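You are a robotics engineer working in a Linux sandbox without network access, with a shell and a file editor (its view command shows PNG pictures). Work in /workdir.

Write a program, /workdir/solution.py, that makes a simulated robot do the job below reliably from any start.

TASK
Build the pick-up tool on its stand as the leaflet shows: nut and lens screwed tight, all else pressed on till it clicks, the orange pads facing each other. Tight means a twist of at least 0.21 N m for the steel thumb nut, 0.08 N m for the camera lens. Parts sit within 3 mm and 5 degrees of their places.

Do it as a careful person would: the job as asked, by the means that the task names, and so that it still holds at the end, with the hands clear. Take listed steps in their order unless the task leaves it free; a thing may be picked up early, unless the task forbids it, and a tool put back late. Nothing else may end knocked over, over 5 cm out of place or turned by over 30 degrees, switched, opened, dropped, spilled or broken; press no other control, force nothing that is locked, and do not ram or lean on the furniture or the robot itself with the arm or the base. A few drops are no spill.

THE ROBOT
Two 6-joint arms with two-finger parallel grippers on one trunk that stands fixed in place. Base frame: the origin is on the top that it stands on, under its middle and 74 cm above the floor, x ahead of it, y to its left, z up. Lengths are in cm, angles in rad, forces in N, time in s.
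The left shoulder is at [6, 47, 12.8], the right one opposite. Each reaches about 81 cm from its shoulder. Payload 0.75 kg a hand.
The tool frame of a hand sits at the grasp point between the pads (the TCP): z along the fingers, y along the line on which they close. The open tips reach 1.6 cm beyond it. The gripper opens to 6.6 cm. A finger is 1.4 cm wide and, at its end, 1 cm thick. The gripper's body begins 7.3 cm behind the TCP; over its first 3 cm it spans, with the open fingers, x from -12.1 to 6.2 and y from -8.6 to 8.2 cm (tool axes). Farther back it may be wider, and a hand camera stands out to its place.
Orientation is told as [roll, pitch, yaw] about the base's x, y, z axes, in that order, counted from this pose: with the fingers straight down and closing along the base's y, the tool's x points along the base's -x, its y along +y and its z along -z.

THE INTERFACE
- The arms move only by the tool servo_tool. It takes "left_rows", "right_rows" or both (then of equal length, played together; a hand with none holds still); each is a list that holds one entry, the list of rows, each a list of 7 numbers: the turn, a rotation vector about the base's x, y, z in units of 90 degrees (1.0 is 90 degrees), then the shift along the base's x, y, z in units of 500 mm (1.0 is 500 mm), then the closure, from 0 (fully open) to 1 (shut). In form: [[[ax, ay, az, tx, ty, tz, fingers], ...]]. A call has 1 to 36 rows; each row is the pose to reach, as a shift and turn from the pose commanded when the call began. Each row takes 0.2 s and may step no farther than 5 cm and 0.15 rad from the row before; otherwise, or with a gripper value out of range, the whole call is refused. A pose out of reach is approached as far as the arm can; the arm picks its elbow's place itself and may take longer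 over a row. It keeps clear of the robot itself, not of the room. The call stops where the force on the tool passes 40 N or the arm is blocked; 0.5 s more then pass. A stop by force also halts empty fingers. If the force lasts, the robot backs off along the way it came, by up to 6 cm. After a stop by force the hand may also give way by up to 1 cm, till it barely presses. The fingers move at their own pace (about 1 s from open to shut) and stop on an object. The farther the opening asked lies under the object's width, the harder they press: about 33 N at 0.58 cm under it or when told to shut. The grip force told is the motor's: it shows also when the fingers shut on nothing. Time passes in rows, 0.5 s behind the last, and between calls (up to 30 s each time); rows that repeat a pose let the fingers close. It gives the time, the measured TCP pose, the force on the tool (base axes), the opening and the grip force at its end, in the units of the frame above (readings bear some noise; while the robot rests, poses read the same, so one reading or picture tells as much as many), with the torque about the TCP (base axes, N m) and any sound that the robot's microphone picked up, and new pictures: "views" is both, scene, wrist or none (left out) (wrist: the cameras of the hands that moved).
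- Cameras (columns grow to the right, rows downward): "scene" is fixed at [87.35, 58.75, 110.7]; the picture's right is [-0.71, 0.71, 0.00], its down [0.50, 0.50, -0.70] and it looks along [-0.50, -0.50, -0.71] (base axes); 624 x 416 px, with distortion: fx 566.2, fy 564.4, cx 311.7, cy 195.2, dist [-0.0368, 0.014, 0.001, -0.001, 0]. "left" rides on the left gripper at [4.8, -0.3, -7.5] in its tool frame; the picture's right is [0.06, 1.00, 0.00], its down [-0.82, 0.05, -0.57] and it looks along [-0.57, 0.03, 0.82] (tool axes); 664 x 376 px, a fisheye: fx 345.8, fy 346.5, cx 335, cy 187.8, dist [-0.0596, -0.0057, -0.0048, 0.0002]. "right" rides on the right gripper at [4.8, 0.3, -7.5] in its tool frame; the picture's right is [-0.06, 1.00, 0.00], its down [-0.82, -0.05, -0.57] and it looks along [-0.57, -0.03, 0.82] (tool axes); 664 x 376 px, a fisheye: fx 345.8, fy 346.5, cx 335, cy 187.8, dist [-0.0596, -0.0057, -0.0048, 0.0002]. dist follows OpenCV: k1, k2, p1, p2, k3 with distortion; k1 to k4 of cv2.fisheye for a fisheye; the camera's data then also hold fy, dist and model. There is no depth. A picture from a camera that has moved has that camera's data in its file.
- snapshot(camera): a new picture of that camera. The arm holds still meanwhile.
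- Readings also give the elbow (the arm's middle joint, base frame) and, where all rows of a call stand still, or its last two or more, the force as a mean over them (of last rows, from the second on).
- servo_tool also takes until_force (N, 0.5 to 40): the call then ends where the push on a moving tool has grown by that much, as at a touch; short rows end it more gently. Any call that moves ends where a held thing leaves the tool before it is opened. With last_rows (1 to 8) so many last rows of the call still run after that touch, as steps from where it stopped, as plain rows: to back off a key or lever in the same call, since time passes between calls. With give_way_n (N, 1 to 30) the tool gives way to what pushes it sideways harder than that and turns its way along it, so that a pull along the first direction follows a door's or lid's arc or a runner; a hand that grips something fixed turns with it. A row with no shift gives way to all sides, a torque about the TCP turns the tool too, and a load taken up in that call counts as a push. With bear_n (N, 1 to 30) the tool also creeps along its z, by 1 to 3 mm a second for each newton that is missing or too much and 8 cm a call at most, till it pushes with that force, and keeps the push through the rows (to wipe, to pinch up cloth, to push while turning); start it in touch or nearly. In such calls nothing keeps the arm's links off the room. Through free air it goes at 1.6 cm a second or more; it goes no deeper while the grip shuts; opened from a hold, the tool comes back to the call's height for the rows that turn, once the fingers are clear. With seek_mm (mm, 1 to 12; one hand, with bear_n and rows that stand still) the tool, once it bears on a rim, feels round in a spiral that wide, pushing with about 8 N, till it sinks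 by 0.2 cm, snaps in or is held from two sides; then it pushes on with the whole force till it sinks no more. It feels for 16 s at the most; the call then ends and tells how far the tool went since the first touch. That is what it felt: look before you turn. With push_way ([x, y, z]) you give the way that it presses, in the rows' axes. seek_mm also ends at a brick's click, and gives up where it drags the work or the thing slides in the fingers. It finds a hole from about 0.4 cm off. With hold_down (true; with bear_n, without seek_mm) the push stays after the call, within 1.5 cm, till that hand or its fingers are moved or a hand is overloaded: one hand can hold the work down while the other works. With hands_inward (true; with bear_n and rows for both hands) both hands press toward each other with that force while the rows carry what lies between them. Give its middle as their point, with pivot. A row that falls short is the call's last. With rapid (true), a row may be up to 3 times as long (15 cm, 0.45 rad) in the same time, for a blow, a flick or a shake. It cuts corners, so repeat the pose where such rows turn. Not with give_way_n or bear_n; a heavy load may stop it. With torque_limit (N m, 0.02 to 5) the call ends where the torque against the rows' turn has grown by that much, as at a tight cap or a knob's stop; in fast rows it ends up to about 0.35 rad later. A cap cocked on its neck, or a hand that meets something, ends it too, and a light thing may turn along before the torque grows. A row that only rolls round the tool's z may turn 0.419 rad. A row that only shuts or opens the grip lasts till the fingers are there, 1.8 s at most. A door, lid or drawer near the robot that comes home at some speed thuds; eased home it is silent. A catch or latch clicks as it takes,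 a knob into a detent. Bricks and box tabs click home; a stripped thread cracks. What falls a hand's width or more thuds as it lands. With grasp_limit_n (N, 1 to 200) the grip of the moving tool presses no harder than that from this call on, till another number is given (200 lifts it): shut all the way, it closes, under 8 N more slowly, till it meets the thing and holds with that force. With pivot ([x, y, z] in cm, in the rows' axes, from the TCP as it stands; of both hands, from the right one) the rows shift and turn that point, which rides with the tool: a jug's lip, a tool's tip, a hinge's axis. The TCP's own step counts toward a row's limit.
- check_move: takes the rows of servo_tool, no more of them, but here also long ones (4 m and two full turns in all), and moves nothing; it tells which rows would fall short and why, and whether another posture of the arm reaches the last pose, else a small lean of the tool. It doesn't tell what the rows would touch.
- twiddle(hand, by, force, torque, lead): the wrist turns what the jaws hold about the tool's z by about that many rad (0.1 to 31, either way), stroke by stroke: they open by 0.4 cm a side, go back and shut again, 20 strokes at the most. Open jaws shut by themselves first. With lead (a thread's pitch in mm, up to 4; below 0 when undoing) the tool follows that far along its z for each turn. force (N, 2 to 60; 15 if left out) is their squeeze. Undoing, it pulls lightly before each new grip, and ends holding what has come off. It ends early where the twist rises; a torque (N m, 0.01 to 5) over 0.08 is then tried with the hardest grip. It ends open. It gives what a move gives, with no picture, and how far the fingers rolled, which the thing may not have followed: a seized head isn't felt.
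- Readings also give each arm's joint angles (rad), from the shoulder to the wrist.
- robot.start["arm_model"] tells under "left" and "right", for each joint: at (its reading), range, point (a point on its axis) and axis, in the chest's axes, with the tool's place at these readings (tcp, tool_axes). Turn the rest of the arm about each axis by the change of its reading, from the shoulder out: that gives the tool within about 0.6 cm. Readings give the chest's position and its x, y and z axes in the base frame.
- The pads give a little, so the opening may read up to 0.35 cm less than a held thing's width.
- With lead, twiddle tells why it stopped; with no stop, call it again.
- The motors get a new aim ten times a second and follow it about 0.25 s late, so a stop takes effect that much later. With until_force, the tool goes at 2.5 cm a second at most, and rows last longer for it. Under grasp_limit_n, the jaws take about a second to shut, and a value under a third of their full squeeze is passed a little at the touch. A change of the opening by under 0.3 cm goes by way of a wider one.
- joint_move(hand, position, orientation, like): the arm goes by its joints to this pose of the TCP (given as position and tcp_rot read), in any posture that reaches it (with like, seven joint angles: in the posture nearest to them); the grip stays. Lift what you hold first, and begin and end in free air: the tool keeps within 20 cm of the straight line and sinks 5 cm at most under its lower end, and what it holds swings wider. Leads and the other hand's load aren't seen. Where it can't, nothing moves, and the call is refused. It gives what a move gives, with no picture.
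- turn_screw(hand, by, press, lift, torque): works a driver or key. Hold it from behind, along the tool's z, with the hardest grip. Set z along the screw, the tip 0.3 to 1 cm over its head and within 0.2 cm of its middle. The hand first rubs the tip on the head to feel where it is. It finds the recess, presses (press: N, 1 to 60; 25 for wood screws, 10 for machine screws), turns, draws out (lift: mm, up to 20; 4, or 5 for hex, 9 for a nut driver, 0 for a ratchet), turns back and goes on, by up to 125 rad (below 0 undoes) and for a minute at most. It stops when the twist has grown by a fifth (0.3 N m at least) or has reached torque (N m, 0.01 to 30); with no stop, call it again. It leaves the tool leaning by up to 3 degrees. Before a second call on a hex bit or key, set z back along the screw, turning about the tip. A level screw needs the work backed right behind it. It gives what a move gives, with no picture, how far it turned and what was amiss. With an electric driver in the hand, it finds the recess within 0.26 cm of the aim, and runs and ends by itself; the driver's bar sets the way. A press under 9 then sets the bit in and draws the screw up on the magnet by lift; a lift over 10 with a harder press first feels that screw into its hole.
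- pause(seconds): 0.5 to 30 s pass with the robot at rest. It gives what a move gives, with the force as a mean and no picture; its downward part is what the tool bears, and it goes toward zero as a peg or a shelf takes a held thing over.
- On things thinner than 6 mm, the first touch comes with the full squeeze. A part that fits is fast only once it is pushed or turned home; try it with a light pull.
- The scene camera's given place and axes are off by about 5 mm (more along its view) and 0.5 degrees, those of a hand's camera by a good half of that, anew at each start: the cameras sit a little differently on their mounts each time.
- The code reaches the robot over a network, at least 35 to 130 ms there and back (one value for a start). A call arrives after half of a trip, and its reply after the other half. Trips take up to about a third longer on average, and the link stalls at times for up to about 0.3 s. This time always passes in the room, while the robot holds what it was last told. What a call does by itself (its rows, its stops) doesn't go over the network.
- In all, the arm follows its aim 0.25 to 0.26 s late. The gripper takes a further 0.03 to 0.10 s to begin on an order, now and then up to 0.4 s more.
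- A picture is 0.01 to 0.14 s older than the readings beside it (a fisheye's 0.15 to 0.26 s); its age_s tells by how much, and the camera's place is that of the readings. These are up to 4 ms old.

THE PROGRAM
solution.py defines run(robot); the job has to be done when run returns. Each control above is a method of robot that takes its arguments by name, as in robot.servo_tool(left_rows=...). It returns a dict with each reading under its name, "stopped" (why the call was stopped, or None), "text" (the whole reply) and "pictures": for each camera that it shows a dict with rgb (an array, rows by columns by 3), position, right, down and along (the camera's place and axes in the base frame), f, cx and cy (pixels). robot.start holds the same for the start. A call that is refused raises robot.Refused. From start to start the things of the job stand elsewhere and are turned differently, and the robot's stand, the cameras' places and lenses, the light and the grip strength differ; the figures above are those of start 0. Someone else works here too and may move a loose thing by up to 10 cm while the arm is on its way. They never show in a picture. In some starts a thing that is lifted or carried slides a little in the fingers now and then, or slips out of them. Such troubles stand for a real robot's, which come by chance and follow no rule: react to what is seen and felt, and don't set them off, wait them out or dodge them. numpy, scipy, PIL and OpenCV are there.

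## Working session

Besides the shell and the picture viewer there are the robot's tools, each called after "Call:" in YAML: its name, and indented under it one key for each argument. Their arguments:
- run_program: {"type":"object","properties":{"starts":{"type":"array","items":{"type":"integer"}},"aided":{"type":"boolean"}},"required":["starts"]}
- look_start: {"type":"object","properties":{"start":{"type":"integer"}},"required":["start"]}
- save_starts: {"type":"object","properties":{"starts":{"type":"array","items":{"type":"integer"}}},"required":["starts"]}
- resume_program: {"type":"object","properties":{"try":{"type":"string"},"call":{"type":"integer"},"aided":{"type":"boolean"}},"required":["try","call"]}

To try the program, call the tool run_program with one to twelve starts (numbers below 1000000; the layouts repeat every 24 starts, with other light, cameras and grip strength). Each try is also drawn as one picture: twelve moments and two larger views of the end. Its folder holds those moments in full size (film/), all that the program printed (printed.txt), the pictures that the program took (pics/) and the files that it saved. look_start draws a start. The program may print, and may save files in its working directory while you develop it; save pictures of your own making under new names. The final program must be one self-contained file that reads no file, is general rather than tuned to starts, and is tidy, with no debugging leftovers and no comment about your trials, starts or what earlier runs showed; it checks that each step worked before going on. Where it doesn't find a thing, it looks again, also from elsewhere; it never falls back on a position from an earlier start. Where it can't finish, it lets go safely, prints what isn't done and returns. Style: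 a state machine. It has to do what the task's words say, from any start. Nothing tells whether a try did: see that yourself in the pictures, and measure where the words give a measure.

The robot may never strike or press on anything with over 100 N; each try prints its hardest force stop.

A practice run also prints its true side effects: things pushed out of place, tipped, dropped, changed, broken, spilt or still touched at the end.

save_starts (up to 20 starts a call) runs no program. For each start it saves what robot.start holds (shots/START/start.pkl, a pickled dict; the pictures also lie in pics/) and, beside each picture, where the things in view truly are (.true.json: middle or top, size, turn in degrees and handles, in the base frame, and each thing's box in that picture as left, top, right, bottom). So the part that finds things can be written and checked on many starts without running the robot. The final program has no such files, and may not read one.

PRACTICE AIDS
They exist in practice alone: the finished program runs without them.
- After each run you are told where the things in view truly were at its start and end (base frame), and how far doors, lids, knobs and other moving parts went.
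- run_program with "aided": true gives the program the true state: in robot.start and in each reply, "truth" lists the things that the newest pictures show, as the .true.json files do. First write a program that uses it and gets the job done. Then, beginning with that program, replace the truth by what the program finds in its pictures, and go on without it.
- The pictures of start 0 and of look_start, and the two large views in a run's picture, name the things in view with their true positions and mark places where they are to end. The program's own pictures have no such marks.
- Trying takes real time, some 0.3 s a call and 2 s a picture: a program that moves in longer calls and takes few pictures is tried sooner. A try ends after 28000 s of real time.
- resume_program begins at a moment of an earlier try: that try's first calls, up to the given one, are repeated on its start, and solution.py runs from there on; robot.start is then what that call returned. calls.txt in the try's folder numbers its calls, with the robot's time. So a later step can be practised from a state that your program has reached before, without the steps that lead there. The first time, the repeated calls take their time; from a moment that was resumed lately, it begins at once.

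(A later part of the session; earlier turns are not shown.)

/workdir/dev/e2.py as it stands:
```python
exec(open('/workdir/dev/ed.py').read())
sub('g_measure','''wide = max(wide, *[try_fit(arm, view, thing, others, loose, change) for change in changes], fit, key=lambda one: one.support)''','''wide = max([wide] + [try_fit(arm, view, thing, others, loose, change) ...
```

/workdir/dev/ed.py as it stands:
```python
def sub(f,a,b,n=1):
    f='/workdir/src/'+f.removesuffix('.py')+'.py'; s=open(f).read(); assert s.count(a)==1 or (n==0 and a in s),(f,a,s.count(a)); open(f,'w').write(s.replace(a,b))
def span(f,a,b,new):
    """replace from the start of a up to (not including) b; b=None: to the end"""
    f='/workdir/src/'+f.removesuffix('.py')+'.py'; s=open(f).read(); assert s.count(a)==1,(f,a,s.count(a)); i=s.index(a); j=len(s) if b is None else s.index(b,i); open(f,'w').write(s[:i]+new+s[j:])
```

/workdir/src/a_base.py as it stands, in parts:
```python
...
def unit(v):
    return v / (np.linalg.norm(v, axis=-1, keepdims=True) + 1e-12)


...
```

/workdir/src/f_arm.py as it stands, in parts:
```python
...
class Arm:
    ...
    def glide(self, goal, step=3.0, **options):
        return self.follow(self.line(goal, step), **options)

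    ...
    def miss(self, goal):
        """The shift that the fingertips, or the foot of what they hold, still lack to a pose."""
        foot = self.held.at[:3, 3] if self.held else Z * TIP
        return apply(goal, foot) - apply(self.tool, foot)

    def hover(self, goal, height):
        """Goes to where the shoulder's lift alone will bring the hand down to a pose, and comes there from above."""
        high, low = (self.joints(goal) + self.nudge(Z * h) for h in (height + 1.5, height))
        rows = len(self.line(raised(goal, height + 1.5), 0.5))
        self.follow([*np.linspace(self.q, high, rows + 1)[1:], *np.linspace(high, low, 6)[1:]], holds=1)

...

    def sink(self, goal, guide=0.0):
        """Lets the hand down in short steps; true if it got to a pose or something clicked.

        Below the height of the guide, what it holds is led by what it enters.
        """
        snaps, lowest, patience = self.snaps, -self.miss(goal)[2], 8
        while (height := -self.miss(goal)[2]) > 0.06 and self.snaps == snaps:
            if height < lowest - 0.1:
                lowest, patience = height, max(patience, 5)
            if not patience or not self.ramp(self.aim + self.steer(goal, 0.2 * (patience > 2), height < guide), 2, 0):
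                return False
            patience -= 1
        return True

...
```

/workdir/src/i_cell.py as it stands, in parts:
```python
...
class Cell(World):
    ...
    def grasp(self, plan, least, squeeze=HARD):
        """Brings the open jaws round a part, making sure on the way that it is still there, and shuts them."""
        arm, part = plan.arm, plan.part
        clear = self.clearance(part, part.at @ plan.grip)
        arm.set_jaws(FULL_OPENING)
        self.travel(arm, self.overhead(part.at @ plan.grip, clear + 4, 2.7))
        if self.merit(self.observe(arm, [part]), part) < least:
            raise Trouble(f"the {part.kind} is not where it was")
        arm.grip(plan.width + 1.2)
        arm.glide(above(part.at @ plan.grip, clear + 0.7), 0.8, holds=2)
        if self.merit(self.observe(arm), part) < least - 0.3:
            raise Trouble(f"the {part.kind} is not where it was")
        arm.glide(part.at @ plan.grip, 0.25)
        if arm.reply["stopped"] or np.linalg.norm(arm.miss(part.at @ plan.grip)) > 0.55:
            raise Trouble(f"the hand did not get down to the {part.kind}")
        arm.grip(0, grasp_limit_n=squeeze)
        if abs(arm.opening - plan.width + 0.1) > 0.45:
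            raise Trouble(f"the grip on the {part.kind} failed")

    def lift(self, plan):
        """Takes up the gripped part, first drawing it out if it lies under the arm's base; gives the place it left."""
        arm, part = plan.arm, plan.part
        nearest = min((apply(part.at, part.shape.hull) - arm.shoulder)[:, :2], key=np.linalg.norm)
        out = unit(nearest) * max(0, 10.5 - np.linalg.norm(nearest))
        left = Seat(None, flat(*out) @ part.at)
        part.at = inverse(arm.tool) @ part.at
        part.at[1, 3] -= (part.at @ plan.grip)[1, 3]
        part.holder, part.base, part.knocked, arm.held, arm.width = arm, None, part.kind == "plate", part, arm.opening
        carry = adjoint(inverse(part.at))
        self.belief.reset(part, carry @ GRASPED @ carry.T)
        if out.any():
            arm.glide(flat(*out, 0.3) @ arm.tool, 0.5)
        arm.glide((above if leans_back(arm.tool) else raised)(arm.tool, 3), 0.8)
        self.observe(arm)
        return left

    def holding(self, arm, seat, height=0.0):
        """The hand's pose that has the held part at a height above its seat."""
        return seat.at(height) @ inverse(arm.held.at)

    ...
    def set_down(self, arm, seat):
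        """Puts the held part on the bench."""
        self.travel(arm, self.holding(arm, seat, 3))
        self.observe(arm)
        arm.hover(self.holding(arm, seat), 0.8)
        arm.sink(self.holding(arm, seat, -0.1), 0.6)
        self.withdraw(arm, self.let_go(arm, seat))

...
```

```bash
cd /workdir; python3 - <<'E'
exec(open('/workdir/dev/ed.py').read())
sub('i_cell','out = unit(nearest) * max(0, 10.5 - np.linalg.norm(nearest))','out = unit(nearest) * max(0, 10.4 + 0.15 * part.shape.radius - np.linalg.norm(nearest))')
sub('i_cell','''        arm.glide(part.at @ plan.grip, 0.25)
        if arm.reply["stopped"]''','''        arm.glide(part.at @ plan.grip, 0.25)
        if np.linalg.norm(arm.miss(part.at @ plan.grip)) > 0.4 and not arm.bears():
            arm.glide(part.at @ plan.grip, 0.2)
        if arm.reply["stopped"]''')
sub('i_cell','arm.sink(self.holding(arm, seat, -0.1), 0.6)','arm.sink(self.holding(arm, seat, -0.2), 0.6, till_touch=True)')
sub('f_arm','''    def hover(self, goal, height):''','''    def bears(self):
        """Whether the hand has come down on something."""
        return bool(self.reply["stopped"]) or self.reply[self.side + "_wrist_force"][2] > 10

    def hover(self, goal, height):''')
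sub('f_arm','def sink(self, goal, guide=0.0):','def sink(self, goal, guide=0.0, till_touch=False):')
sub('f_arm','''> 0.06 and self.snaps == snaps:
            if height < lowest''','''> 0.06 and self.snaps == snaps and not (till_touch and self.bears()):
            if height < lowest''')
E
grep -n "sink" dev/dbg.py | head; for s in "209 660 710" "210 800 860" "211 1230 1285"; do set -- $s; grep -v " see " runs/050_start$1/log.txt | awk -F'[][ ]' -v a=$2 -v b=$3 '$2>=a && $2<=b' | cut -c1-200; echo; done
```

```text
45:        s.last_sink=tr[-1]
47:            log(f' {name}',r if name=='sink' else a[1],'SNAP' if s.snaps>sn else '',' '.join('%.1f/%.0f'%(t[2],np.hypot(*t[:2])*10) for t in tr),'xy',tr[-1][:2].round(1))
50:for _n in ('sink','press'): trace(_n)
54:def _(r,s,a,angle,rows,sq,tw): log(f' stroke {r[0]:.2f}/{angle:.2f} {r[1]} sq{sq} tw{tw} at',a.last_sink.round(1))
[660 1000s]  merit finger 1.35
[663 1007s]  merit finger 1.26
[686 1038s]  sink True  23.4/26 21.8/22 19.1/9 17.0/12 15.3/4 11.5/15 11.1/12 10.8/1 8.9/7 7.8/9 6.3/10 5.1/17 3.2/13 -0.6/7 xy [0.1 0.7]
[687 1039s] Trouble: the finger does not go in.
[705 1062s]   ! snap 
[705 1062s]  sink True SNAP 21.0/12 18.4/4 16.2/13 15.1/12 14.1/6 10.5/9 8.6/12 8.0/10 5.0/10 3.9/8 2.9/13 xy [-1.3  0.1]
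[705 1062s]  inserted None [-0.1 -1.3 -0.6  1.   0.1 -0.2] grip 4.4
[708 1067s] CHECK finger SEARCH sup0.69 [-0.  -0.2  0.   0.3 -0.3  0.2] true [11.0, -10.8] z9.1 yaw-91.0 tilt0

[803 1190s] == state797 real 1983s finger [ 37. -42.] r c7.6 w1.38 123/13>91/12 (6s)
[806 1198s]  merit finger 1.35
[809 1204s]  merit finger 1.27
[830 1235s]  sink True  20.6/37 19.2/27 17.7/11 14.8/3 11.2/19 10.6/17 10.2/11 8.7/2 6.0/13 4.8/12 2.4/13 0.3/11 xy [0.2 1. ]
[831 1236s] Trouble: the finger does not go in.
[849 1261s]   ! snap 
[849 1261s]  sink True SNAP 20.1/4 19.5/5 17.0/13 15.4/6 11.2/8 10.0/9 8.6/7 7.5/4 4.2/6 3.2/5 1.4/11 xy [-0.9 -0.7]
[849 1261s]  inserted None [ 0.7 -0.9 -2.1  1.   0.  -0.3] grip 4.0
[852 1265s] CHECK finger SEARCH sup0.75 [ 0.2 -0.2 -0.4 -0.1 -0.2  0.1] true [10.9, -10.7] z9.1 yaw-91.0 tilt0
[858 1273s] == state852 real 2110s ring light [40. 23.] l c7.0 w5.78 15/0>-14/0 (11s)

[1232 1468s]  merit finger 1.32
[1256 1500s]  sink True  21.2/19 20.2/17 16.8/4 15.7/4 13.6/8 10.3/18 9.9/20 9.3/8 9.3/8 8.8/22 7.2/17 4.9/15 4.6/17 1.7/12 -1.3/2 xy [-0.2  0.1]
[1257 1501s] Trouble: the finger does not go in.
[1276 1526s]   ! snap 
[1276 1526s]  sink True SNAP 21.1/12 19.5/5 17.8/5 17.2/7 13.7/6 11.9/1 9.9/6 8.8/7 7.2/7 5.6/8 3.6/10 1.8/13 xy [-1.  -0.8]
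[1276 1526s]  inserted None [ 0.8 -1.  -1.7  0.4 -0.1 -0. ] grip 4.7
[1279 1530s] CHECK finger SEARCH sup0.74 [ 0.  -0.1 -0.3 -0.1 -0.1 -0.5] true [10.9, -0.8] z9.1 yaw-91.0 tilt0
[1285 1538s] == state1279 real 2612s ring light [44. 29.] l c9.6 w5.78 93/12>166/12 (9s)
```

```bash
cd /workdir; for s in "202 305 440" ; do set -- $s; grep -v " see " runs/050_start$1/log.txt | awk -F'[][ ]' -v a=$2 -v b=$3 '$2>=a && $2<=b' | cut -c1-200; echo; done; grep -h "CHECK" runs/050_start*/log.txt | grep -v "SEARCH" | awk '{print $4,$5,$6}' | sort | uniq -c | sort -rn | head -20
```

```text
[311 516s]   ! snap 
[311 516s]  sink True SNAP 24.7/16 23.7/18 20.2/6 19.8/5 19.0/5 14.7/14 12.5/2 12.0/2 11.1/1 10.0/2 8.9/2 8.4/0 8.1/1 4.2/3 xy [0.3 0. ]
[311 516s]  inserted None [-0.3 -0.   0.7  0.2 -0.8  0. ] grip 33.3
[314 520s] CHECK red coupling SEARCH sup0.69 [ 0.1 -0.2  0.4 -0.2 -0.4  0. ] true [8.8, 6.6] z5.2 yaw-82.0 tilt1
[320 526s] == state314 real 917s vacuum block [ 23. -22.] r c6.5 w1.80 58/-0>91/0 (7s)
[323 530s]  merit vacuum block 1.3
[326 535s]  merit vacuum block 1.27
[329 544s] Trouble: the vacuum block slipped out of the right hand.
[335 552s]  hints vacu1.38(23,-23,-0.1,t0)
[343 561s]  inspected>1.07 vacu1.32(23,-23,-0.2,t1)
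[347 561s] == state343 real 966s vacuum block [ 23. -23.] r c9.4 w5.00 148/0>1/-0 (2s)
[350 567s]  merit vacuum block 1.34
[353 571s]  merit vacuum block 1.31
[374 605s]   ! snap 
[374 605s]  sink True SNAP 22.7/31 21.5/26 19.5/9 18.0/4 13.7/23 11.4/21 10.5/5 8.6/10 6.4/4 5.5/4 4.8/6 4.6/7 3.4/8 xy [0.7 0.3]
[374 605s]  inserted None [-0.3  0.7 -0.1  0.6 -0.4  0.3] grip 33.0
[377 611s] CHECK vacuum block SEARCH sup0.68 [ 0.   0.4  0.2  0.  -0.6  0.4] true [16.0, -2.1] z5.1 yaw91.0 tilt0
[381 611s] == state377 real 1037s gripper body [32. -4.] r c9.5 w5.20 107/-0>1/0 (2s)
[384 619s]  merit gripper body 1.29
[387 623s]  merit gripper body 1.25
[394 640s] Trouble: the gripper body has shifted too far in the hand.
[408 662s]  sink False  26.3/39 26.3/40 26.2/40 26.1/39 26.0/38 26.1/37 25.8/35 25.8/34 25.8/32 xy [2.5 2. ]
[414 671s]  hints grip1.29(32,-4,-0.3,t1)
[422 682s]  inspected>1.07 grip1.28(32,-4,-0.3,t1) grip1.04(34,-4,2.2,t91)
[426 682s] == state422 real 1137s gripper body [32. -4.] r c9.5 w5.20 -73/-1>1/-0 (2s)
[429 693s]  merit gripper body 1.19
[432 697s]  merit gripper body 1.19

     12 ring light PRESS
      3 nut TIGHTEN sup0.58
      2 nut TIGHTEN sup0.53
      2 lens TIGHTEN sup0.53
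      2 lens TIGHTEN sup0.52
      2 lens TIGHTEN sup0.48
      2 lens TIGHTEN sup0.46
      1 nut TIGHTEN sup0.64
      1 nut TIGHTEN sup0.63
      1 nut TIGHTEN sup0.62
      1 nut TIGHTEN sup0.61
      1 nut TIGHTEN sup0.59
      1 nut TIGHTEN sup0.55
      1 nut TIGHTEN sup0.54
      1 lens TIGHTEN sup0.51
      1 lens TIGHTEN sup0.47
      1 lens TIGHTEN sup0.45
      1 lens TIGHTEN sup0.44
```

```bash
cd /workdir; sed -n 30,52p dev/dbg.py; for d in runs/050_start*; do echo $d $(grep " stroke" $d/log.txt | grep True | awk '{print $7}' | sed 's/tw//' | tr '\n' ' '); done
```

```text
def distinct(g,least):
    r=_distinct(g,least)
    if least!=SURE and g: log(' hints' if least==0 else f' inspected>{least:.2f}',gs(r if least==0 else list({(x[1],round(tilt_of(x[2]))):x for x in sorted(g,key=lambda x:x[0])}.values())))
    return r
TR=[]
_miss=Arm.miss
def trace(name):
    f=getattr(Arm,name)
    def g(s,*a,**k):
        goal=a[0]; tr=[]; ramp=s.ramp
        def ramp2(*aa,**kk):
            r=ramp(*aa,**kk); tr.append(-_miss(s,goal)*10); return r
        tr.append(-_miss(s,goal)*10); s.ramp=ramp2; sn=s.snaps
        try: r=f(s,*a,**k)
        finally: del s.ramp
        s.last_sink=tr[-1]
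        if name=='press' or s.held or not r or len(a)>1:
            log(f' {name}',r if name=='sink' else a[1],'SNAP' if s.snaps>sn else '',' '.join('%.1f/%.0f'%(t[2],np.hypot(*t[:2])*10) for t in tr),'xy',tr[-1][:2].round(1))
        return r
    setattr(Arm,name,g)
for _n in ('sink','press'): trace(_n)
@hook(Cell,'insert')
def _(r,s,a,seat): log(' inserted',r,rel(seat,a.tool@a.held.at),'grip',a.reply[a.side+'_grasp_force'])
runs/050_start173 0.08 0.26 0.26 0.05 0.11 0.11
runs/050_start174 0.08 0.26 0.26 0.05 0.11 0.11
runs/050_start195 0.08 0.26 0.26 0.05 0.11 0.11
runs/050_start196 0.08 0.26 0.26 0.05 0.05 0.11 0.11
runs/050_start199 0.08 0.08 0.08 0.08 0.22 0.22 0.22 0.22 0.22 0.22 0.22 0.05 0.11 0.11
runs/050_start200 0.08 0.26 0.08 0.24 0.22 0.22 0.22 0.22 0.22 0.05 0.11 0.11
runs/050_start201 0.08 0.26 0.26 0.05 0.11 0.11
runs/050_start202 0.08 0.26 0.26 0.05 0.11 0.11
runs/050_start208 0.08 0.26 0.26 0.05 0.11 0.11
runs/050_start209 0.08 0.26 0.26 0.05 0.11 0.11
runs/050_start210 0.08 0.26 0.26 0.05 0.11 0.11
runs/050_start211 0.08 0.26 0.26 0.05 0.11 0.11
```

```bash
cd /workdir; cat src/a_base.py src/b_shape.py src/d_kin.py src/e_belief.py
```

```text
from collections import namedtuple
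from copy import copy
from enum import Enum
from functools import cache
from itertools import product

import cv2
import numpy as np
from numpy.lib.stride_tricks import sliding_window_view
from scipy.linalg import block_diag
from scipy.ndimage import distance_transform_edt
from scipy.spatial.transform import Rotation

# ----------------------------------------------------------------------------------------
# Poses (4x4 matrices, cm) and twists (turn, shift)
# ----------------------------------------------------------------------------------------

DEG = np.pi / 180
X, Y, Z = np.eye(3)
DOWN = np.diag([-1.0, 1.0, -1.0])


def turn(vector):
    return cv2.Rodrigues(np.asarray(vector, float))[0]


def turn_vector(matrix):
    return Rotation.from_matrix(matrix).as_rotvec()


def pose(position=(0, 0, 0), rotation=None):
    out = np.eye(4)
    out[:3, 3] = position
    if rotation is not None:
        out[:3, :3] = rotation
    return out


def flat(x, y, z=0.0, yaw=0.0):
    return pose((x, y, z), turn(Z * yaw))


def inverse(p):
    return pose(-p[:3, :3].T @ p[:3, 3], p[:3, :3].T)


def apply(p, points):
    return np.asarray(points, float) @ p[:3, :3].T + p[:3, 3]


def moved(p, twist):
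    """The pose after a twist given in its own axes."""
    return p @ pose(twist[3:], turn(twist[:3]))


def twist_between(a, b):
    d = inverse(a) @ b
    return np.r_[turn_vector(d[:3, :3]), d[:3, 3]]


def adjoint(p):
    """Carries a twist from the axes of p into the axes that p is given in."""
    out = np.zeros((6, 6))
    out[:3, :3] = out[3:, 3:] = p[:3, :3]
    out[3:, :3] = np.cross(p[:3, 3], p[:3, :3].T).T
    return out


def yaw_of(p):
    return np.arctan2(p[1, 0], p[0, 0])


def wrap(angle, period=2 * np.pi):
    return (angle + period / 2) % period - period / 2


def unit(v):
    return v / (np.linalg.norm(v, axis=-1, keepdims=True) + 1e-12)


def spaced(start, end, pitch):
    return np.linspace(start, end, int(np.ceil((end - start) / pitch)) + 1)


def spread(turns_deg, shifts):
    """Covariance of a twist from its standard deviations."""
    return np.diag(np.r_[np.ones(3) * turns_deg * DEG, np.ones(3) * shifts] ** 2)
# ----------------------------------------------------------------------------------------
# Solid models made of boxes and upright round pieces
# ----------------------------------------------------------------------------------------


def box(material, size_x, size_y, z0, z1, x=0.0, y=0.0):
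    return [(material, False, x, y, z0, z1, size_x / 2, size_y / 2)]


def disc(material, diameter, z0, z1, x=0.0, y=0.0, bore=0.0):
    return [(material, True, x, y, z0, z1, diameter / 2, bore / 2)]


def rim(material, size_x, size_y, wall, z0, z1, x=0.0, y=0.0):
    pieces = []
    for side in (-1, 1):
        pieces += box(material, size_x, wall, z0, z1, x, y + side * (size_y - wall) / 2)
        pieces += box(material, wall, size_y - 2 * wall, z0, z1, x + side * (size_x - wall) / 2, y)
    return pieces


class Shape:
    """Pieces that rays can be cast at, and whose edges can be listed for a point of view."""

    def __init__(self, pieces, step=0.2):
        self.pieces = pieces
        self.material = np.array([MATERIALS.index(p[0]) for p in pieces])
        self.round = np.array([p[1] for p in pieces])
        self.x, self.y, self.z0, self.z1, self.a, self.b = np.array([p[2:] for p in pieces], float).T
        half_y = np.where(self.round, self.a, self.b)
        self.lows = np.c_[self.x - self.a, self.y - half_y, self.z0]
        self.highs = np.c_[self.x + self.a, self.y + half_y, self.z1]
        self.low, self.high = self.lows.min(0), self.highs.max(0)
        self.radius = np.hypot(*np.maximum(-self.low, self.high)[:2])
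        self.corners = np.stack(np.meshgrid(*np.c_[self.low, self.high]), -1).reshape(-1, 3)
        self.hull = np.stack(np.meshgrid(*(spaced(*ends, 2) for ends in np.c_[self.low, self.high])), -1).reshape(-1, 3)
        volumes = (self.highs - self.lows).prod(1)
        self.middle = volumes @ (self.lows + self.highs) / 2 / volumes.sum()
        sides = self.high - self.low
        self.girth = np.sqrt((sides[0] * sides[1] + 0.4 * sides[2] * sides[:2].mean()) / np.pi)
        self.tipping = np.arctan2(min(self.a[0], half_y[0]), self.middle[2])
        self.step = step
        self.fixed_edges = [edge for i in range(len(pieces)) for edge in self._edges(i)]

    def _line(self, start, end):
        n = max(1, round(np.linalg.norm(end - start) / self.step))
        share = (np.arange(n)[:, None] + 0.5) / n
        return np.c_[start + share * (end - start), np.tile(unit(end - start), (n, 1))]

    def _edges(self, i):
        """Rows of a point and the edge's direction there."""
        low, high = self.lows[i], self.highs[i]
        if self.round[i]:
            for radius in (r for r in (self.a[i], self.b[i]) if r > 0):
                n = max(10, round(2 * np.pi * radius / self.step))
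                c, s = np.cos(np.arange(n) * 2 * np.pi / n), np.sin(np.arange(n) * 2 * np.pi / n)
                for z in [high[2]] + [low[2]] * bool(high[2] - low[2] > 0.05):
                    yield np.c_[self.x[i] + radius * c, self.y[i] + radius * s, 0 * c + z, -s, c, 0 * c]
            return
        ends = [{high[k]} if high[k] - low[k] < 0.05 else {low[k], high[k]} for k in range(3)]
        for k in range(3):
            for u in ends[(k + 1) % 3] if len(ends[k]) > 1 else ():
                for v in ends[(k + 2) % 3]:
                    yield self._line(np.roll([low[k], u, v], k), np.roll([high[k], u, v], k))

    def edges(self, eye):
        rows = list(self.fixed_edges)
        for i in np.flatnonzero(self.round & (self.z1 - self.z0 > 0.15)):
            away = eye[:2] - (self.x[i], self.y[i])
            if np.hypot(*away) > self.a[i] * 1.01:
                for side in (-1, 1):
                    angle = np.arctan2(away[1], away[0]) + side * np.arccos(self.a[i] / np.hypot(*away))
                    foot = np.array([self.x[i] + self.a[i] * np.cos(angle),
                                     self.y[i] + self.a[i] * np.sin(angle), self.z0[i]])
                    rows.append(self._line(foot, foot + Z * (self.z1[i] - self.z0[i])))
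        rows = np.vstack(rows)
        return rows[:, :3], rows[:, 3:]

    def cast(self, eye, rays):
        """For each ray: how many of its lengths away it hits, which piece, and which face (2 is level)."""
        rays = np.where(np.abs(rays) < 1e-9, 1e-9, rays).T.astype(np.float32, order="C")
        t0, t1 = ((ends - eye).T.astype(np.float32)[..., None] / rays[:, None] for ends in (self.lows, self.highs))
        near, far = np.minimum(t0, t1), np.maximum(t0, t1)
        enter, leave = near.max(0), far.min(0)
        k = self.round
        if k.any():
            offset = (eye[:2] - np.c_[self.x[k], self.y[k]]).astype(np.float32)
            square = rays[0] ** 2 + rays[1] ** 2
            middle = -(offset @ rays[:2]) / square
            miss = (offset[:, :1] * rays[1] - offset[:, 1:] * rays[0]) ** 2 / square
            outer, inner = (np.sqrt(np.maximum(np.float32(r[k, None] ** 2) - miss, 0) / square) for r in (self.a, self.b))
            start = np.maximum(near[2, k], middle - outer)
            enter[k] = np.where(np.abs(start - middle) < inner, middle + inner, start)
            leave[k] = np.minimum(far[2, k], middle + outer)
        enter[(enter >= leave) | (enter < 0)] = np.inf
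        piece, each = enter.argmin(0), np.arange(rays.shape[1])
        reach = enter[piece, each]
        return reach, piece, np.where(reach == near[2, piece, each], 2, ~k[piece] & (reach == near[1, piece, each]))

    def shade(self, eye, rays, up):
        """What cast gives, and how much each spot is lit like a top (1) rather than like a side (0)."""
        reach, piece, face = self.cast(eye, rays)
        upward = np.abs(up[face])
        if abs(up[2]) < 0.9:
            outward = unit(eye[:2] + rays[:, :2] * np.minimum(reach, 1e3)[:, None] - np.c_[self.x, self.y][piece])
            upward = np.where(self.round[piece] & (face < 2), outward @ up[:2], upward)
        return reach, piece, face, np.clip(2 * upward - 0.6, 0, 1).astype(np.float32)

    def lowest(self, rotation):
        """The height of the lowest point when the shape is turned so."""
        up, half = rotation[2], (self.highs - self.lows) / 2
        across = np.where(self.round, self.a * np.hypot(*up[:2]), half[:, :2] @ np.abs(up[:2]))
        return ((self.lows + half) @ up - half[:, 2] * abs(up[2]) - across).min()

    def distance(self, points, stretch=1):
        """How far each point is from the shape, taken as reaching down to the bench; heights count stretched."""
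        dx, dy = np.abs(points[:, :1] - self.x), np.abs(points[:, 1:2] - self.y)
        ex, ey = dx - self.a, dy - self.b
        beside = np.where(self.round, np.hypot(dx, dy) - self.a,
                          np.hypot(np.maximum(ex, 0), np.maximum(ey, 0)) + np.minimum(np.maximum(ex, ey), 0))
        above = (points[:, 2:] - self.z1) * stretch
        return (np.hypot(np.maximum(beside, 0), np.maximum(above, 0)) + np.minimum(np.maximum(beside, above), 0)).min(1)
# ----------------------------------------------------------------------------------------
# The arm's kinematics (six joints; the left arm's turning joints are mirrored to the right's sense)
# ----------------------------------------------------------------------------------------

UPPER_ARM = np.array([5.95, 0.0, 30.0])
FOREARM = 30.0
HAND = 19.98


def chain(shoulder, q):
    """The tool's pose, and a point on and the direction of each joint's axis."""
    waist = turn(Z * q[0])
    upper = waist @ turn(Y * q[1])
    fore = upper @ turn(Y * q[2])
    rolled = fore @ turn(Z * q[3])
    tool = rolled @ turn(Y * q[4]) @ turn(Z * q[5])
    elbow = shoulder + upper @ UPPER_ARM
    wrist = elbow + fore[:, 2] * FOREARM
    points = np.array([shoulder, shoulder, elbow, wrist, wrist, wrist])
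    axes = np.array([Z, waist[:, 1], waist[:, 1], fore[:, 2], rolled[:, 1], tool[:, 2]])
    return pose(wrist + tool[:, 2] * HAND, tool), points, axes


def joints_for(shoulder, tool):
    wrist = tool[:3, 3] - tool[:3, 2] * HAND - shoulder
    upper, slant = np.linalg.norm(UPPER_ARM), np.arctan2(UPPER_ARM[0], UPPER_ARM[2])
    bend = np.arccos(np.clip((wrist @ wrist - upper ** 2 - FOREARM ** 2) / (2 * upper * FOREARM), -1, 1))
    lift = (np.arctan2(np.hypot(*wrist[:2]), wrist[2]) - slant
            - np.arctan2(FOREARM * np.sin(bend), upper + FOREARM * np.cos(bend)))
    waist = np.arctan2(wrist[1], wrist[0])
    rest = (turn(Z * waist) @ turn(Y * (lift + bend + slant))).T @ tool[:3, :3]
    return np.array([waist, lift, bend + slant, np.arctan2(rest[1, 2], rest[0, 2]),
                     np.arccos(np.clip(rest[2, 2], -1, 1)), np.arctan2(rest[2, 1], -rest[2, 0])])
# ----------------------------------------------------------------------------------------
# What is believed about the arms' errors and the things' poses: one Kalman filter
# ----------------------------------------------------------------------------------------


class Belief:
    def __init__(self):
        self.cov = np.zeros((0, 0))
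        self.slots = {}

    def reset(self, owner, cov):
        """Forgets all about an owner's errors but this covariance."""
        if owner not in self.slots:
            self.slots[owner] = np.arange(len(cov)) + len(self.cov)
            self.cov = np.pad(self.cov, (0, len(cov)))
        self.evolve(owner, np.zeros(len(cov)), cov)

    def evolve(self, owner, kept, noise):
        slot = self.slots[owner]
        self.cov[slot] *= kept[:, None]
        self.cov[:, slot] *= kept
        self.cov[np.ix_(slot, slot)] += noise

    def forget(self, owner):
        gone = self.slots.pop(owner)
        self.cov = np.delete(np.delete(self.cov, gone, 0), gone, 1)
        self.slots = {other: slot - len(gone) * (slot[0] > gone[0]) for other, slot in self.slots.items()}

    def doubt(self, jacobians):
        slot, jacobian = self._stack(jacobians)
        return jacobian @ self.cov[np.ix_(slot, slot)] @ jacobian.T

    def learn(self, jacobians, information, pull):
        """Takes in a measurement, given as its information matrix and its pull on the prediction."""
        slot, jacobian = self._stack(jacobians)
        cross = self.cov[:, slot] @ jacobian.T
        gain = cross @ np.linalg.inv(np.eye(len(pull)) + information @ jacobian @ cross[slot])
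        self.cov -= gain @ information @ cross.T
        self.cov = (self.cov + self.cov.T) / 2
        change = gain @ pull
        for owner, slot in self.slots.items():
            owner.correct(change[slot])

    def _stack(self, jacobians):
        return np.concatenate([self.slots[owner] for owner in jacobians]), np.hstack(list(jacobians.values()))


class Thing:
    """A part or a fixture. Its pose is in the base frame, or in the tool frame of the arm that holds it.

    Its base is the thing that it has been put on, if any; its support the share of its edges that were last seen.
    A held part that has been knocked may have turned in the jaws; else it can only have slid down.
    """

    def __init__(self, kind, at, base=None):
        self.kind, self.at, self.base, self.shape = kind, at, base, SHAPES[kind]
        self.holder, self.knocked, self.evidence, self.merit, self.support = None, False, 0.0, SURE, 0.0

    def correct(self, twist):
        """A round thing keeps its turn about its axis, which no picture can tell."""
        self.at = moved(self.at, twist * (1, 1, symmetry(self.kind) <= 4, 1, 1, 1))

    def stack(self):
        """The things that this one stands on, from the lowest up, and itself."""
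        return (self.base.stack() if self.base else []) + [self]

    def footprint(self):
        """An upright shape that encloses the thing, and its pose."""
        if self.at[2, 2] > 0.95:
            return self.shape, self.at
        axis = self.at[:2, 2] if self.at[2, 2] > -0.9 else self.at[:2, 0]
        level = flat(*self.at[:2, 3], 0, np.arctan2(axis[1], axis[0]))
        corners = apply(inverse(level) @ self.at, self.shape.corners)
        low, high = corners.min(0), corners.max(0)
        return Shape(box("black", *(high - low)[:2], 0, high[2], *(high + low)[:2] / 2), 9), level


def gap(a, b):
    """The distance between the circles that enclose two things' feet."""
    return np.linalg.norm((a.at - b.at)[:2, 3]) - a.shape.radius - b.shape.radius
```

```bash
cd /workdir; sed -n 1,39p src/c_view.py; sed -n 100,193p src/c_view.py; cat src/g_measure.py
```

```text
# ----------------------------------------------------------------------------------------
# Pictures, and fitting a model's edges to them
# ----------------------------------------------------------------------------------------


class Lens:
    """The fisheye model of a hand's camera."""

    def __init__(self, picture):
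        self.focal = np.array([picture["f"], picture["fy"]], float)
        self.centre = np.array([picture["cx"], picture["cy"]], float)
        self.dist = np.array(picture["dist"], float)
        self.height, self.width = picture["rgb"].shape[:2]
        self.angles = np.linspace(0, 1.25, 600)
        self.radii = self._radius(self.angles)
        self.grid = np.dstack(np.meshgrid(np.arange(self.width), np.arange(self.height))).astype(float)
        self.grid_rays = self.rays(self.grid)

    def _radius(self, angle):
        s = angle * angle
        k = self.dist
        return angle * (1 + s * (k[0] + s * (k[1] + s * (k[2] + s * k[3]))))

    def project(self, points):
        r = np.hypot(points[..., 0], points[..., 1]) + 1e-12
        scale = self._radius(np.minimum(np.arctan2(r, points[..., 2]), 1.4)) / r
        return points[..., :2] * scale[..., None] * self.focal + self.centre

    def rays(self, pixels):
        d = (np.asarray(pixels, float) - self.centre) / self.focal
        r = np.hypot(d[..., 0], d[..., 1]) + 1e-12
        angle = np.interp(r, self.radii, self.angles)
        return np.concatenate([d * (np.sin(angle) / r)[..., None], np.cos(angle)[..., None]], -1)


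def sample(image, pixels, how=cv2.INTER_LINEAR):
    """The image's values at an array of pixel positions; zero outside it."""
    rows = np.asarray(pixels, np.float32).reshape(-1, 2)
    padded = np.zeros((-(-max(len(rows), 1) // 256) * 256, 2), np.float32)
        for side in (-1, 1):
            reach, piece, face, light = shape.shade(eye, lens.rays(pixels + side * 1.2 * normals) @ seen_at[:3, :3], up)
            colours.append(np.where(np.isfinite(reach)[:, None], blend(FACE_COLOURS[shape.material[piece]], light), TABLE_COLOUR))
            sides.append(np.where(np.isfinite(reach), shape.material[piece] * 3 + face, -1))
            depths.append(np.minimum(reach, 1e3))
            for other, other_at in hiders:
                rays = lens.rays(pixels + side * 3 * normals) @ other_at[:3, :3]
                keep &= other.cast(inverse(other_at)[:3, 3], rays)[0] > distance
        keep &= (sides[0] != sides[1]) | (np.abs(depths[0] - depths[1]) > 1)
        known = (sides[0] // 3 != sides[1] // 3) & (on_table | (np.minimum(*sides) >= 0))
        contrast = (colours[1] - colours[0]) * known[:, None]
        self.contrast = (unit(contrast) * (np.linalg.norm(contrast, axis=1, keepdims=True) > 60))[keep]
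        self.weight = np.minimum(np.linalg.norm(stretch, axis=1) * 100 * shape.step / 4, 1)[keep]
        self.points, self.pixels, self.normals = points[keep], pixels[keep], normals[keep]

    def strength(self, view, shifts):
        """How strong a matching edge the picture has at each point, for each shift of the points."""
        at = self.pixels[:, None] + shifts
        slope = (sample(view.slope_x, at) * self.normals[:, :1, None]
                 + sample(view.slope_y, at) * self.normals[:, 1:, None])
        size = np.linalg.norm(slope, axis=2)
        agree = np.einsum("nsc,nc->ns", slope, self.contrast) / (size + 1e-6)
        agree = np.where(self.contrast.any(1)[:, None], np.clip(0.6 + agree, 0.1, 1), 1)
        return size * agree * (sample(view.clear, at, cv2.INTER_NEAREST) > 0)


def pixel_jacobian(lens, seen_at, points):
    """How the points' pixels move with a twist of the shape."""
    local = apply(seen_at, points)
    pixels = lens.project(local)
    by_shift = np.stack([(lens.project(local + 1e-4 * seen_at[:3, k]) - pixels) / 1e-4 for k in range(3)], 2)
    return np.concatenate([np.cross(points[:, None], by_shift), by_shift], 2)


class Fit:
    """A shape's pose in a camera's frame, refined on the picture's edges from a guess with a covariance."""

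    NOISE = 1.2

    def __init__(self, view, shape, guess, doubt, search=0, hiders=(), on_table=False, start=None, up=Z):
        self.view, self.guess, self.prior = view, guess, np.linalg.inv(doubt)
        self.seen_at = guess if start is None else start
        self.information, self.pull, self.support, self.count = np.zeros((6, 6)), np.zeros(6), 0.0, 0.0
        for stage, widths in enumerate([()] * bool(search) + [(4, 3, 2.5, 2), (2, 1.5, 1.2, 1), (1, 0.8, 0.7, 0.7)]):
            self.outline = Outline(view, shape, self.seen_at, hiders, on_table, up)
            if len(self.outline.points) < 8:
                self.support = 0.0
                return
            if widths:
                self._refine(widths)
            else:
                self._search(search)
        self.doubt = np.linalg.inv(self.prior + self.information)

    def _search(self, reach):
        """Slides the whole outline over the picture and takes the best place."""
        outline = self.outline
        steps = np.arange(-reach, reach + 0.1, 1.5)
        shifts = np.dstack(np.meshgrid(steps, steps)).reshape(-1, 2)
        few = np.linspace(0, len(outline.points) - 1, min(160, len(outline.points))).astype(int)
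        for name in ("points", "pixels", "normals", "contrast", "weight"):
            setattr(outline, name, getattr(outline, name)[few])
        strength = outline.strength(self.view, shifts)
        score = outline.weight @ (strength / (strength + 8))
        best = shifts[np.argmax(score * (1 - 0.15 * (shifts ** 2).sum(1) / reach ** 2))]
        jacobian = pixel_jacobian(self.view.lens, self.seen_at, outline.points).reshape(-1, 6) / np.sqrt(len(few))
        wanted = np.tile(best, len(few)) / np.sqrt(len(few))
        step = np.linalg.solve(jacobian.T @ jacobian + self.prior, jacobian.T @ wanted)
        self.seen_at = moved(self.seen_at, step)

    def _refine(self, widths):
        outline, lens = self.outline, self.view.lens
        offsets = np.arange(-2.5 * widths[0] - 1, 2.5 * widths[0] + 1.1, 0.5)
        profile = outline.strength(self.view, outline.normals[:, None] * offsets[:, None])
        before, here, after = profile[:, :-2], profile[:, 1:-1], profile[:, 2:]
        peak = (here > before) & (here >= after) & (here > 1.5)
        place = offsets[1:-1] + 0.25 * (before - after) / np.minimum(before - 2 * here + after, -1e-6) * peak
        worth = peak * here ** 2 / (here ** 2 + 6.0 ** 2)
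        for width in widths:
            jacobian = np.einsum("nk,nkj->nj", outline.normals, pixel_jacobian(lens, self.seen_at, outline.points))
            now = ((lens.project(apply(self.seen_at, outline.points)) - outline.pixels) * outline.normals).sum(1)
            miss = place - now[:, None]
            belief = worth * np.exp(-0.5 * (miss / width) ** 2)
            total = belief.sum(1) + 1e-9
            weight = outline.weight * total / (total + 0.25)
            residual = (belief * miss).sum(1) / total
            scaled = jacobian.T * weight / max(self.NOISE, width) ** 2
            self.information = scaled @ jacobian
            step = np.linalg.solve(self.information + self.prior,
                                   scaled @ residual + self.prior @ twist_between(self.seen_at, self.guess))
            self.pull = scaled @ residual - self.information @ step
            self.seen_at = moved(self.seen_at, step)
        self.count = outline.weight.sum()
        self.support = outline.weight @ belief.max(1) / self.count
# ----------------------------------------------------------------------------------------
# Measuring with a hand's camera
# ----------------------------------------------------------------------------------------


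def model_doubt(shape, seen_at):
    """What a fit may be off by however many edge points agree."""
    middle = pose((shape.low + shape.high) / 2)
    ray = inverse(seen_at @ middle)[:3, 3]
    distance, ray = np.linalg.norm(ray), unit(ray)
    pixel = distance / 346
    share = (0.3 * pixel + 0.008) / (shape.high - shape.low).max()
    shifts = np.eye(3) * (0.25 * pixel + 0.005) ** 2 + np.outer(ray, ray) * (distance * share) ** 2
    return adjoint(middle) @ block_diag(np.eye(3) * (1.5 * share) ** 2, shifts) @ adjoint(middle).T


def in_view(view, shape, seen_at):
    """The share of a shape's bounding box that the picture shows."""
    grid = np.stack(np.meshgrid(*np.linspace(shape.low, shape.high, 4).T), -1).reshape(-1, 3)
    return sample(view.clear, view.lens.project(apply(seen_at, grid)), cv2.INTER_NEAREST).mean()


def hiders_of(arm, thing, others):
    return [(other.shape, arm.sight(other)[0]) for other in others if other is not thing]


def try_fit(arm, view, thing, others=(), extra_doubt=0, change=None):
    guess, jacobians = arm.sight(thing)
    doubt = arm.belief.doubt(jacobians) + model_doubt(thing.shape, guess) + extra_doubt
    by_twist = pixel_jacobian(arm.lens, guess, np.array([(thing.shape.low + thing.shape.high) / 2]))[0]
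    reach = 3 * np.sqrt(np.linalg.eigvalsh(by_twist @ doubt @ by_twist.T)[-1]) * (change is None or thing.kind == "plate")
    start = None if change is None else inverse(arm.mount) @ change @ thing.at
    return Fit(view, thing.shape, guess, doubt, min(reach, 45) * (reach > 4), hiders_of(arm, thing, others),
               thing.holder is None and thing.base is None, start, (arm.tool @ arm.mount @ guess)[2, :3])


def take_in(arm, thing, fit):
    guess, jacobians = arm.sight(thing)
    soften = np.linalg.inv(np.eye(6) + fit.information @ model_doubt(thing.shape, guess))
    pull = fit.information @ twist_between(guess, fit.seen_at) + fit.pull
    arm.belief.learn(jacobians, soften @ fit.information, soften @ pull)


FINGER_EDGES = np.array([[(0.91, 0, 1.5), (-0.09, 0, 1.5)], [(-0.09, 0, 1.5), (-0.86, 0, -3.0)],
                         [(1.75, 1.08, -2.0), (0.91, 0.06, 1.5)]])


def sight_fingers(arm, view):
    """Finds how the camera sits on the hand from the outline of the open fingers; true if it matched."""
    ends = np.vstack([FINGER_EDGES + (0, arm.opening / 2, 0), (FINGER_EDGES + (0, arm.opening / 2, 0))[:, ::-1] * (1, -1, 1)])
    share = np.linspace(0.12, 0.88, 14)[:, None, None]
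    points = (ends[:, 0] + share * (ends[:, 1] - ends[:, 0])).reshape(-1, 3)
    along = np.tile(ends[:, 1] - ends[:, 0], (len(share), 1))
    dark = cv2.GaussianBlur(np.minimum(view.image.mean(2), 105), (0, 0), 0.6)
    seen_at = guess = inverse(arm.mount)
    jacobians = {arm: np.hstack([np.zeros((6, 12)), -adjoint(arm.mount)])}
    prior = np.linalg.inv(4 * arm.belief.doubt(jacobians))
    for reach in (24, 16, 10, 6, 4, 2, 2):
        pixels = arm.lens.project(apply(seen_at, points))
        normals = unit(arm.lens.project(apply(seen_at, points + 0.01 * along)) - pixels)[:, ::-1] * (1, -1)
        offsets = np.arange(-reach, reach + 0.1, 0.25)
        at = pixels[:, None] + normals[:, None] * offsets[:, None]
        step = sample(dark, at - 0.7 * normals[:, None]) - sample(dark, at + 0.7 * normals[:, None])
        miss, sharp = offsets[step.argmax(1)], step.max(1) > 7
        jacobian = np.einsum("nk,nkj->nj", normals, pixel_jacobian(arm.lens, seen_at, points))
        scaled = jacobian.T * sharp / (1 + (miss / (0.4 * reach)) ** 2)
        information = scaled @ jacobian
        seen_at = moved(seen_at, np.linalg.solve(information + prior, scaled @ miss + prior @ twist_between(seen_at, guess)))
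    if np.mean(sharp & (np.abs(miss) < 0.8)) < 0.8:
        return False
    information = np.linalg.solve(np.eye(6) + information @ spread(0.6, 0.04), information)
    arm.belief.learn(jacobians, information, information @ twist_between(guess, seen_at))
    return True


GOOD_FIT, HELD_FIT = 0.45, 0.33


def resting_doubt(at, tilt, yaw, shift, height):
    """The covariance of a thing's pose from its standard deviations about and along the base's axes."""
    carry = adjoint(pose((0, 0, 0), at[:3, :3].T))
    return carry @ spread([tilt, tilt, yaw], [shift, shift, height]) @ carry.T


GRASPED = spread([0.7, 1, 1], [0.06, 0.04, 0.06])


def looseness(thing):
    """How far a thing may have slid or been knocked askew in the jaws, or been nudged where it stands."""
    if thing.holder is None:
        return resting_doubt(thing.at, *((4, 2, 0.15, 0.25) if thing.base else (0.3, 4, 0.3, 0.03)))
    if not thing.knocked:
        return resting_doubt(thing.holder.tool @ thing.at, 1, 1, 0.04, 0.4)
    carry = adjoint(inverse(thing.at))
    return carry @ spread([1, 7, 2], [0.35, 0.04, 0.35]) @ carry.T


def slips(thing, found):
    """The ways in which a held part may have moved in the jaws; of the plate, only if it is not found where it was."""
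    if not thing.knocked:
        return [pose(-slide * thing.holder.tool[2, :3]) for slide in spaced(0.4, 1.6, 0.4)]
    if thing.kind == "plate":
        ways = () if found else product((-0.6, 0, 0.6, 1.2), range(-24, 25, 12), range(-24, 25, 8))
    else:
        ways = product(spaced(-1.6, 1.2, 0.4), (0, -8, 8), [0])
    return [pose(Z * slide, turn((0, pitch * DEG, spin * DEG))) for slide, pitch, spin in ways]


def track(arm, view, thing, others, loose=False):
    """Refines the belief on a thing that should be in view; gives the share of its edges that were found.

    A held part that is not found where it may have slid to is taken to have been knocked.
    """
    good, margin = (HELD_FIT, 0.02 if thing.knocked else 0.08) if thing.holder else (GOOD_FIT, 0.04)
    view = view.between_jaws() if thing.holder and thing.kind != "plate" else view
    fit = try_fit(arm, view, thing, others)

    def worth(other):
        """A fit counts for less if it shows fewer edges than the plain one, or is turned far."""
        turned = np.linalg.norm(twist_between(fit.guess, other.seen_at)[:3])
        return other.support * min(1, (other.count + 1) / (fit.count + 1)) - 0.25 * turned * (thing.kind != "plate")

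    if loose or thing.holder:
        doubt = looseness(thing)
        wide = try_fit(arm, view, thing, others, doubt)
        changes = slips(thing, max(fit.support, wide.support) > good + 0.05) if thing.holder else []
        doubt = doubt * (3 if changes and thing.knocked else 1)
        wide = max([wide] + [try_fit(arm, view, thing, others, doubt, change) for change in changes], key=worth)
        if thing.holder and not thing.knocked and max(fit.support, wide.support) < GOOD_FIT:
            thing.knocked = True
            return track(arm, view, thing, others)
        if worth(wide) > worth(fit) + margin and wide.support > good + 0.02:
            arm.belief.evolve(thing, np.ones(6), doubt)
            fit = wide
    if fit.support > good and fit.count > 8:
        take_in(arm, thing, fit)
    return fit.support
```

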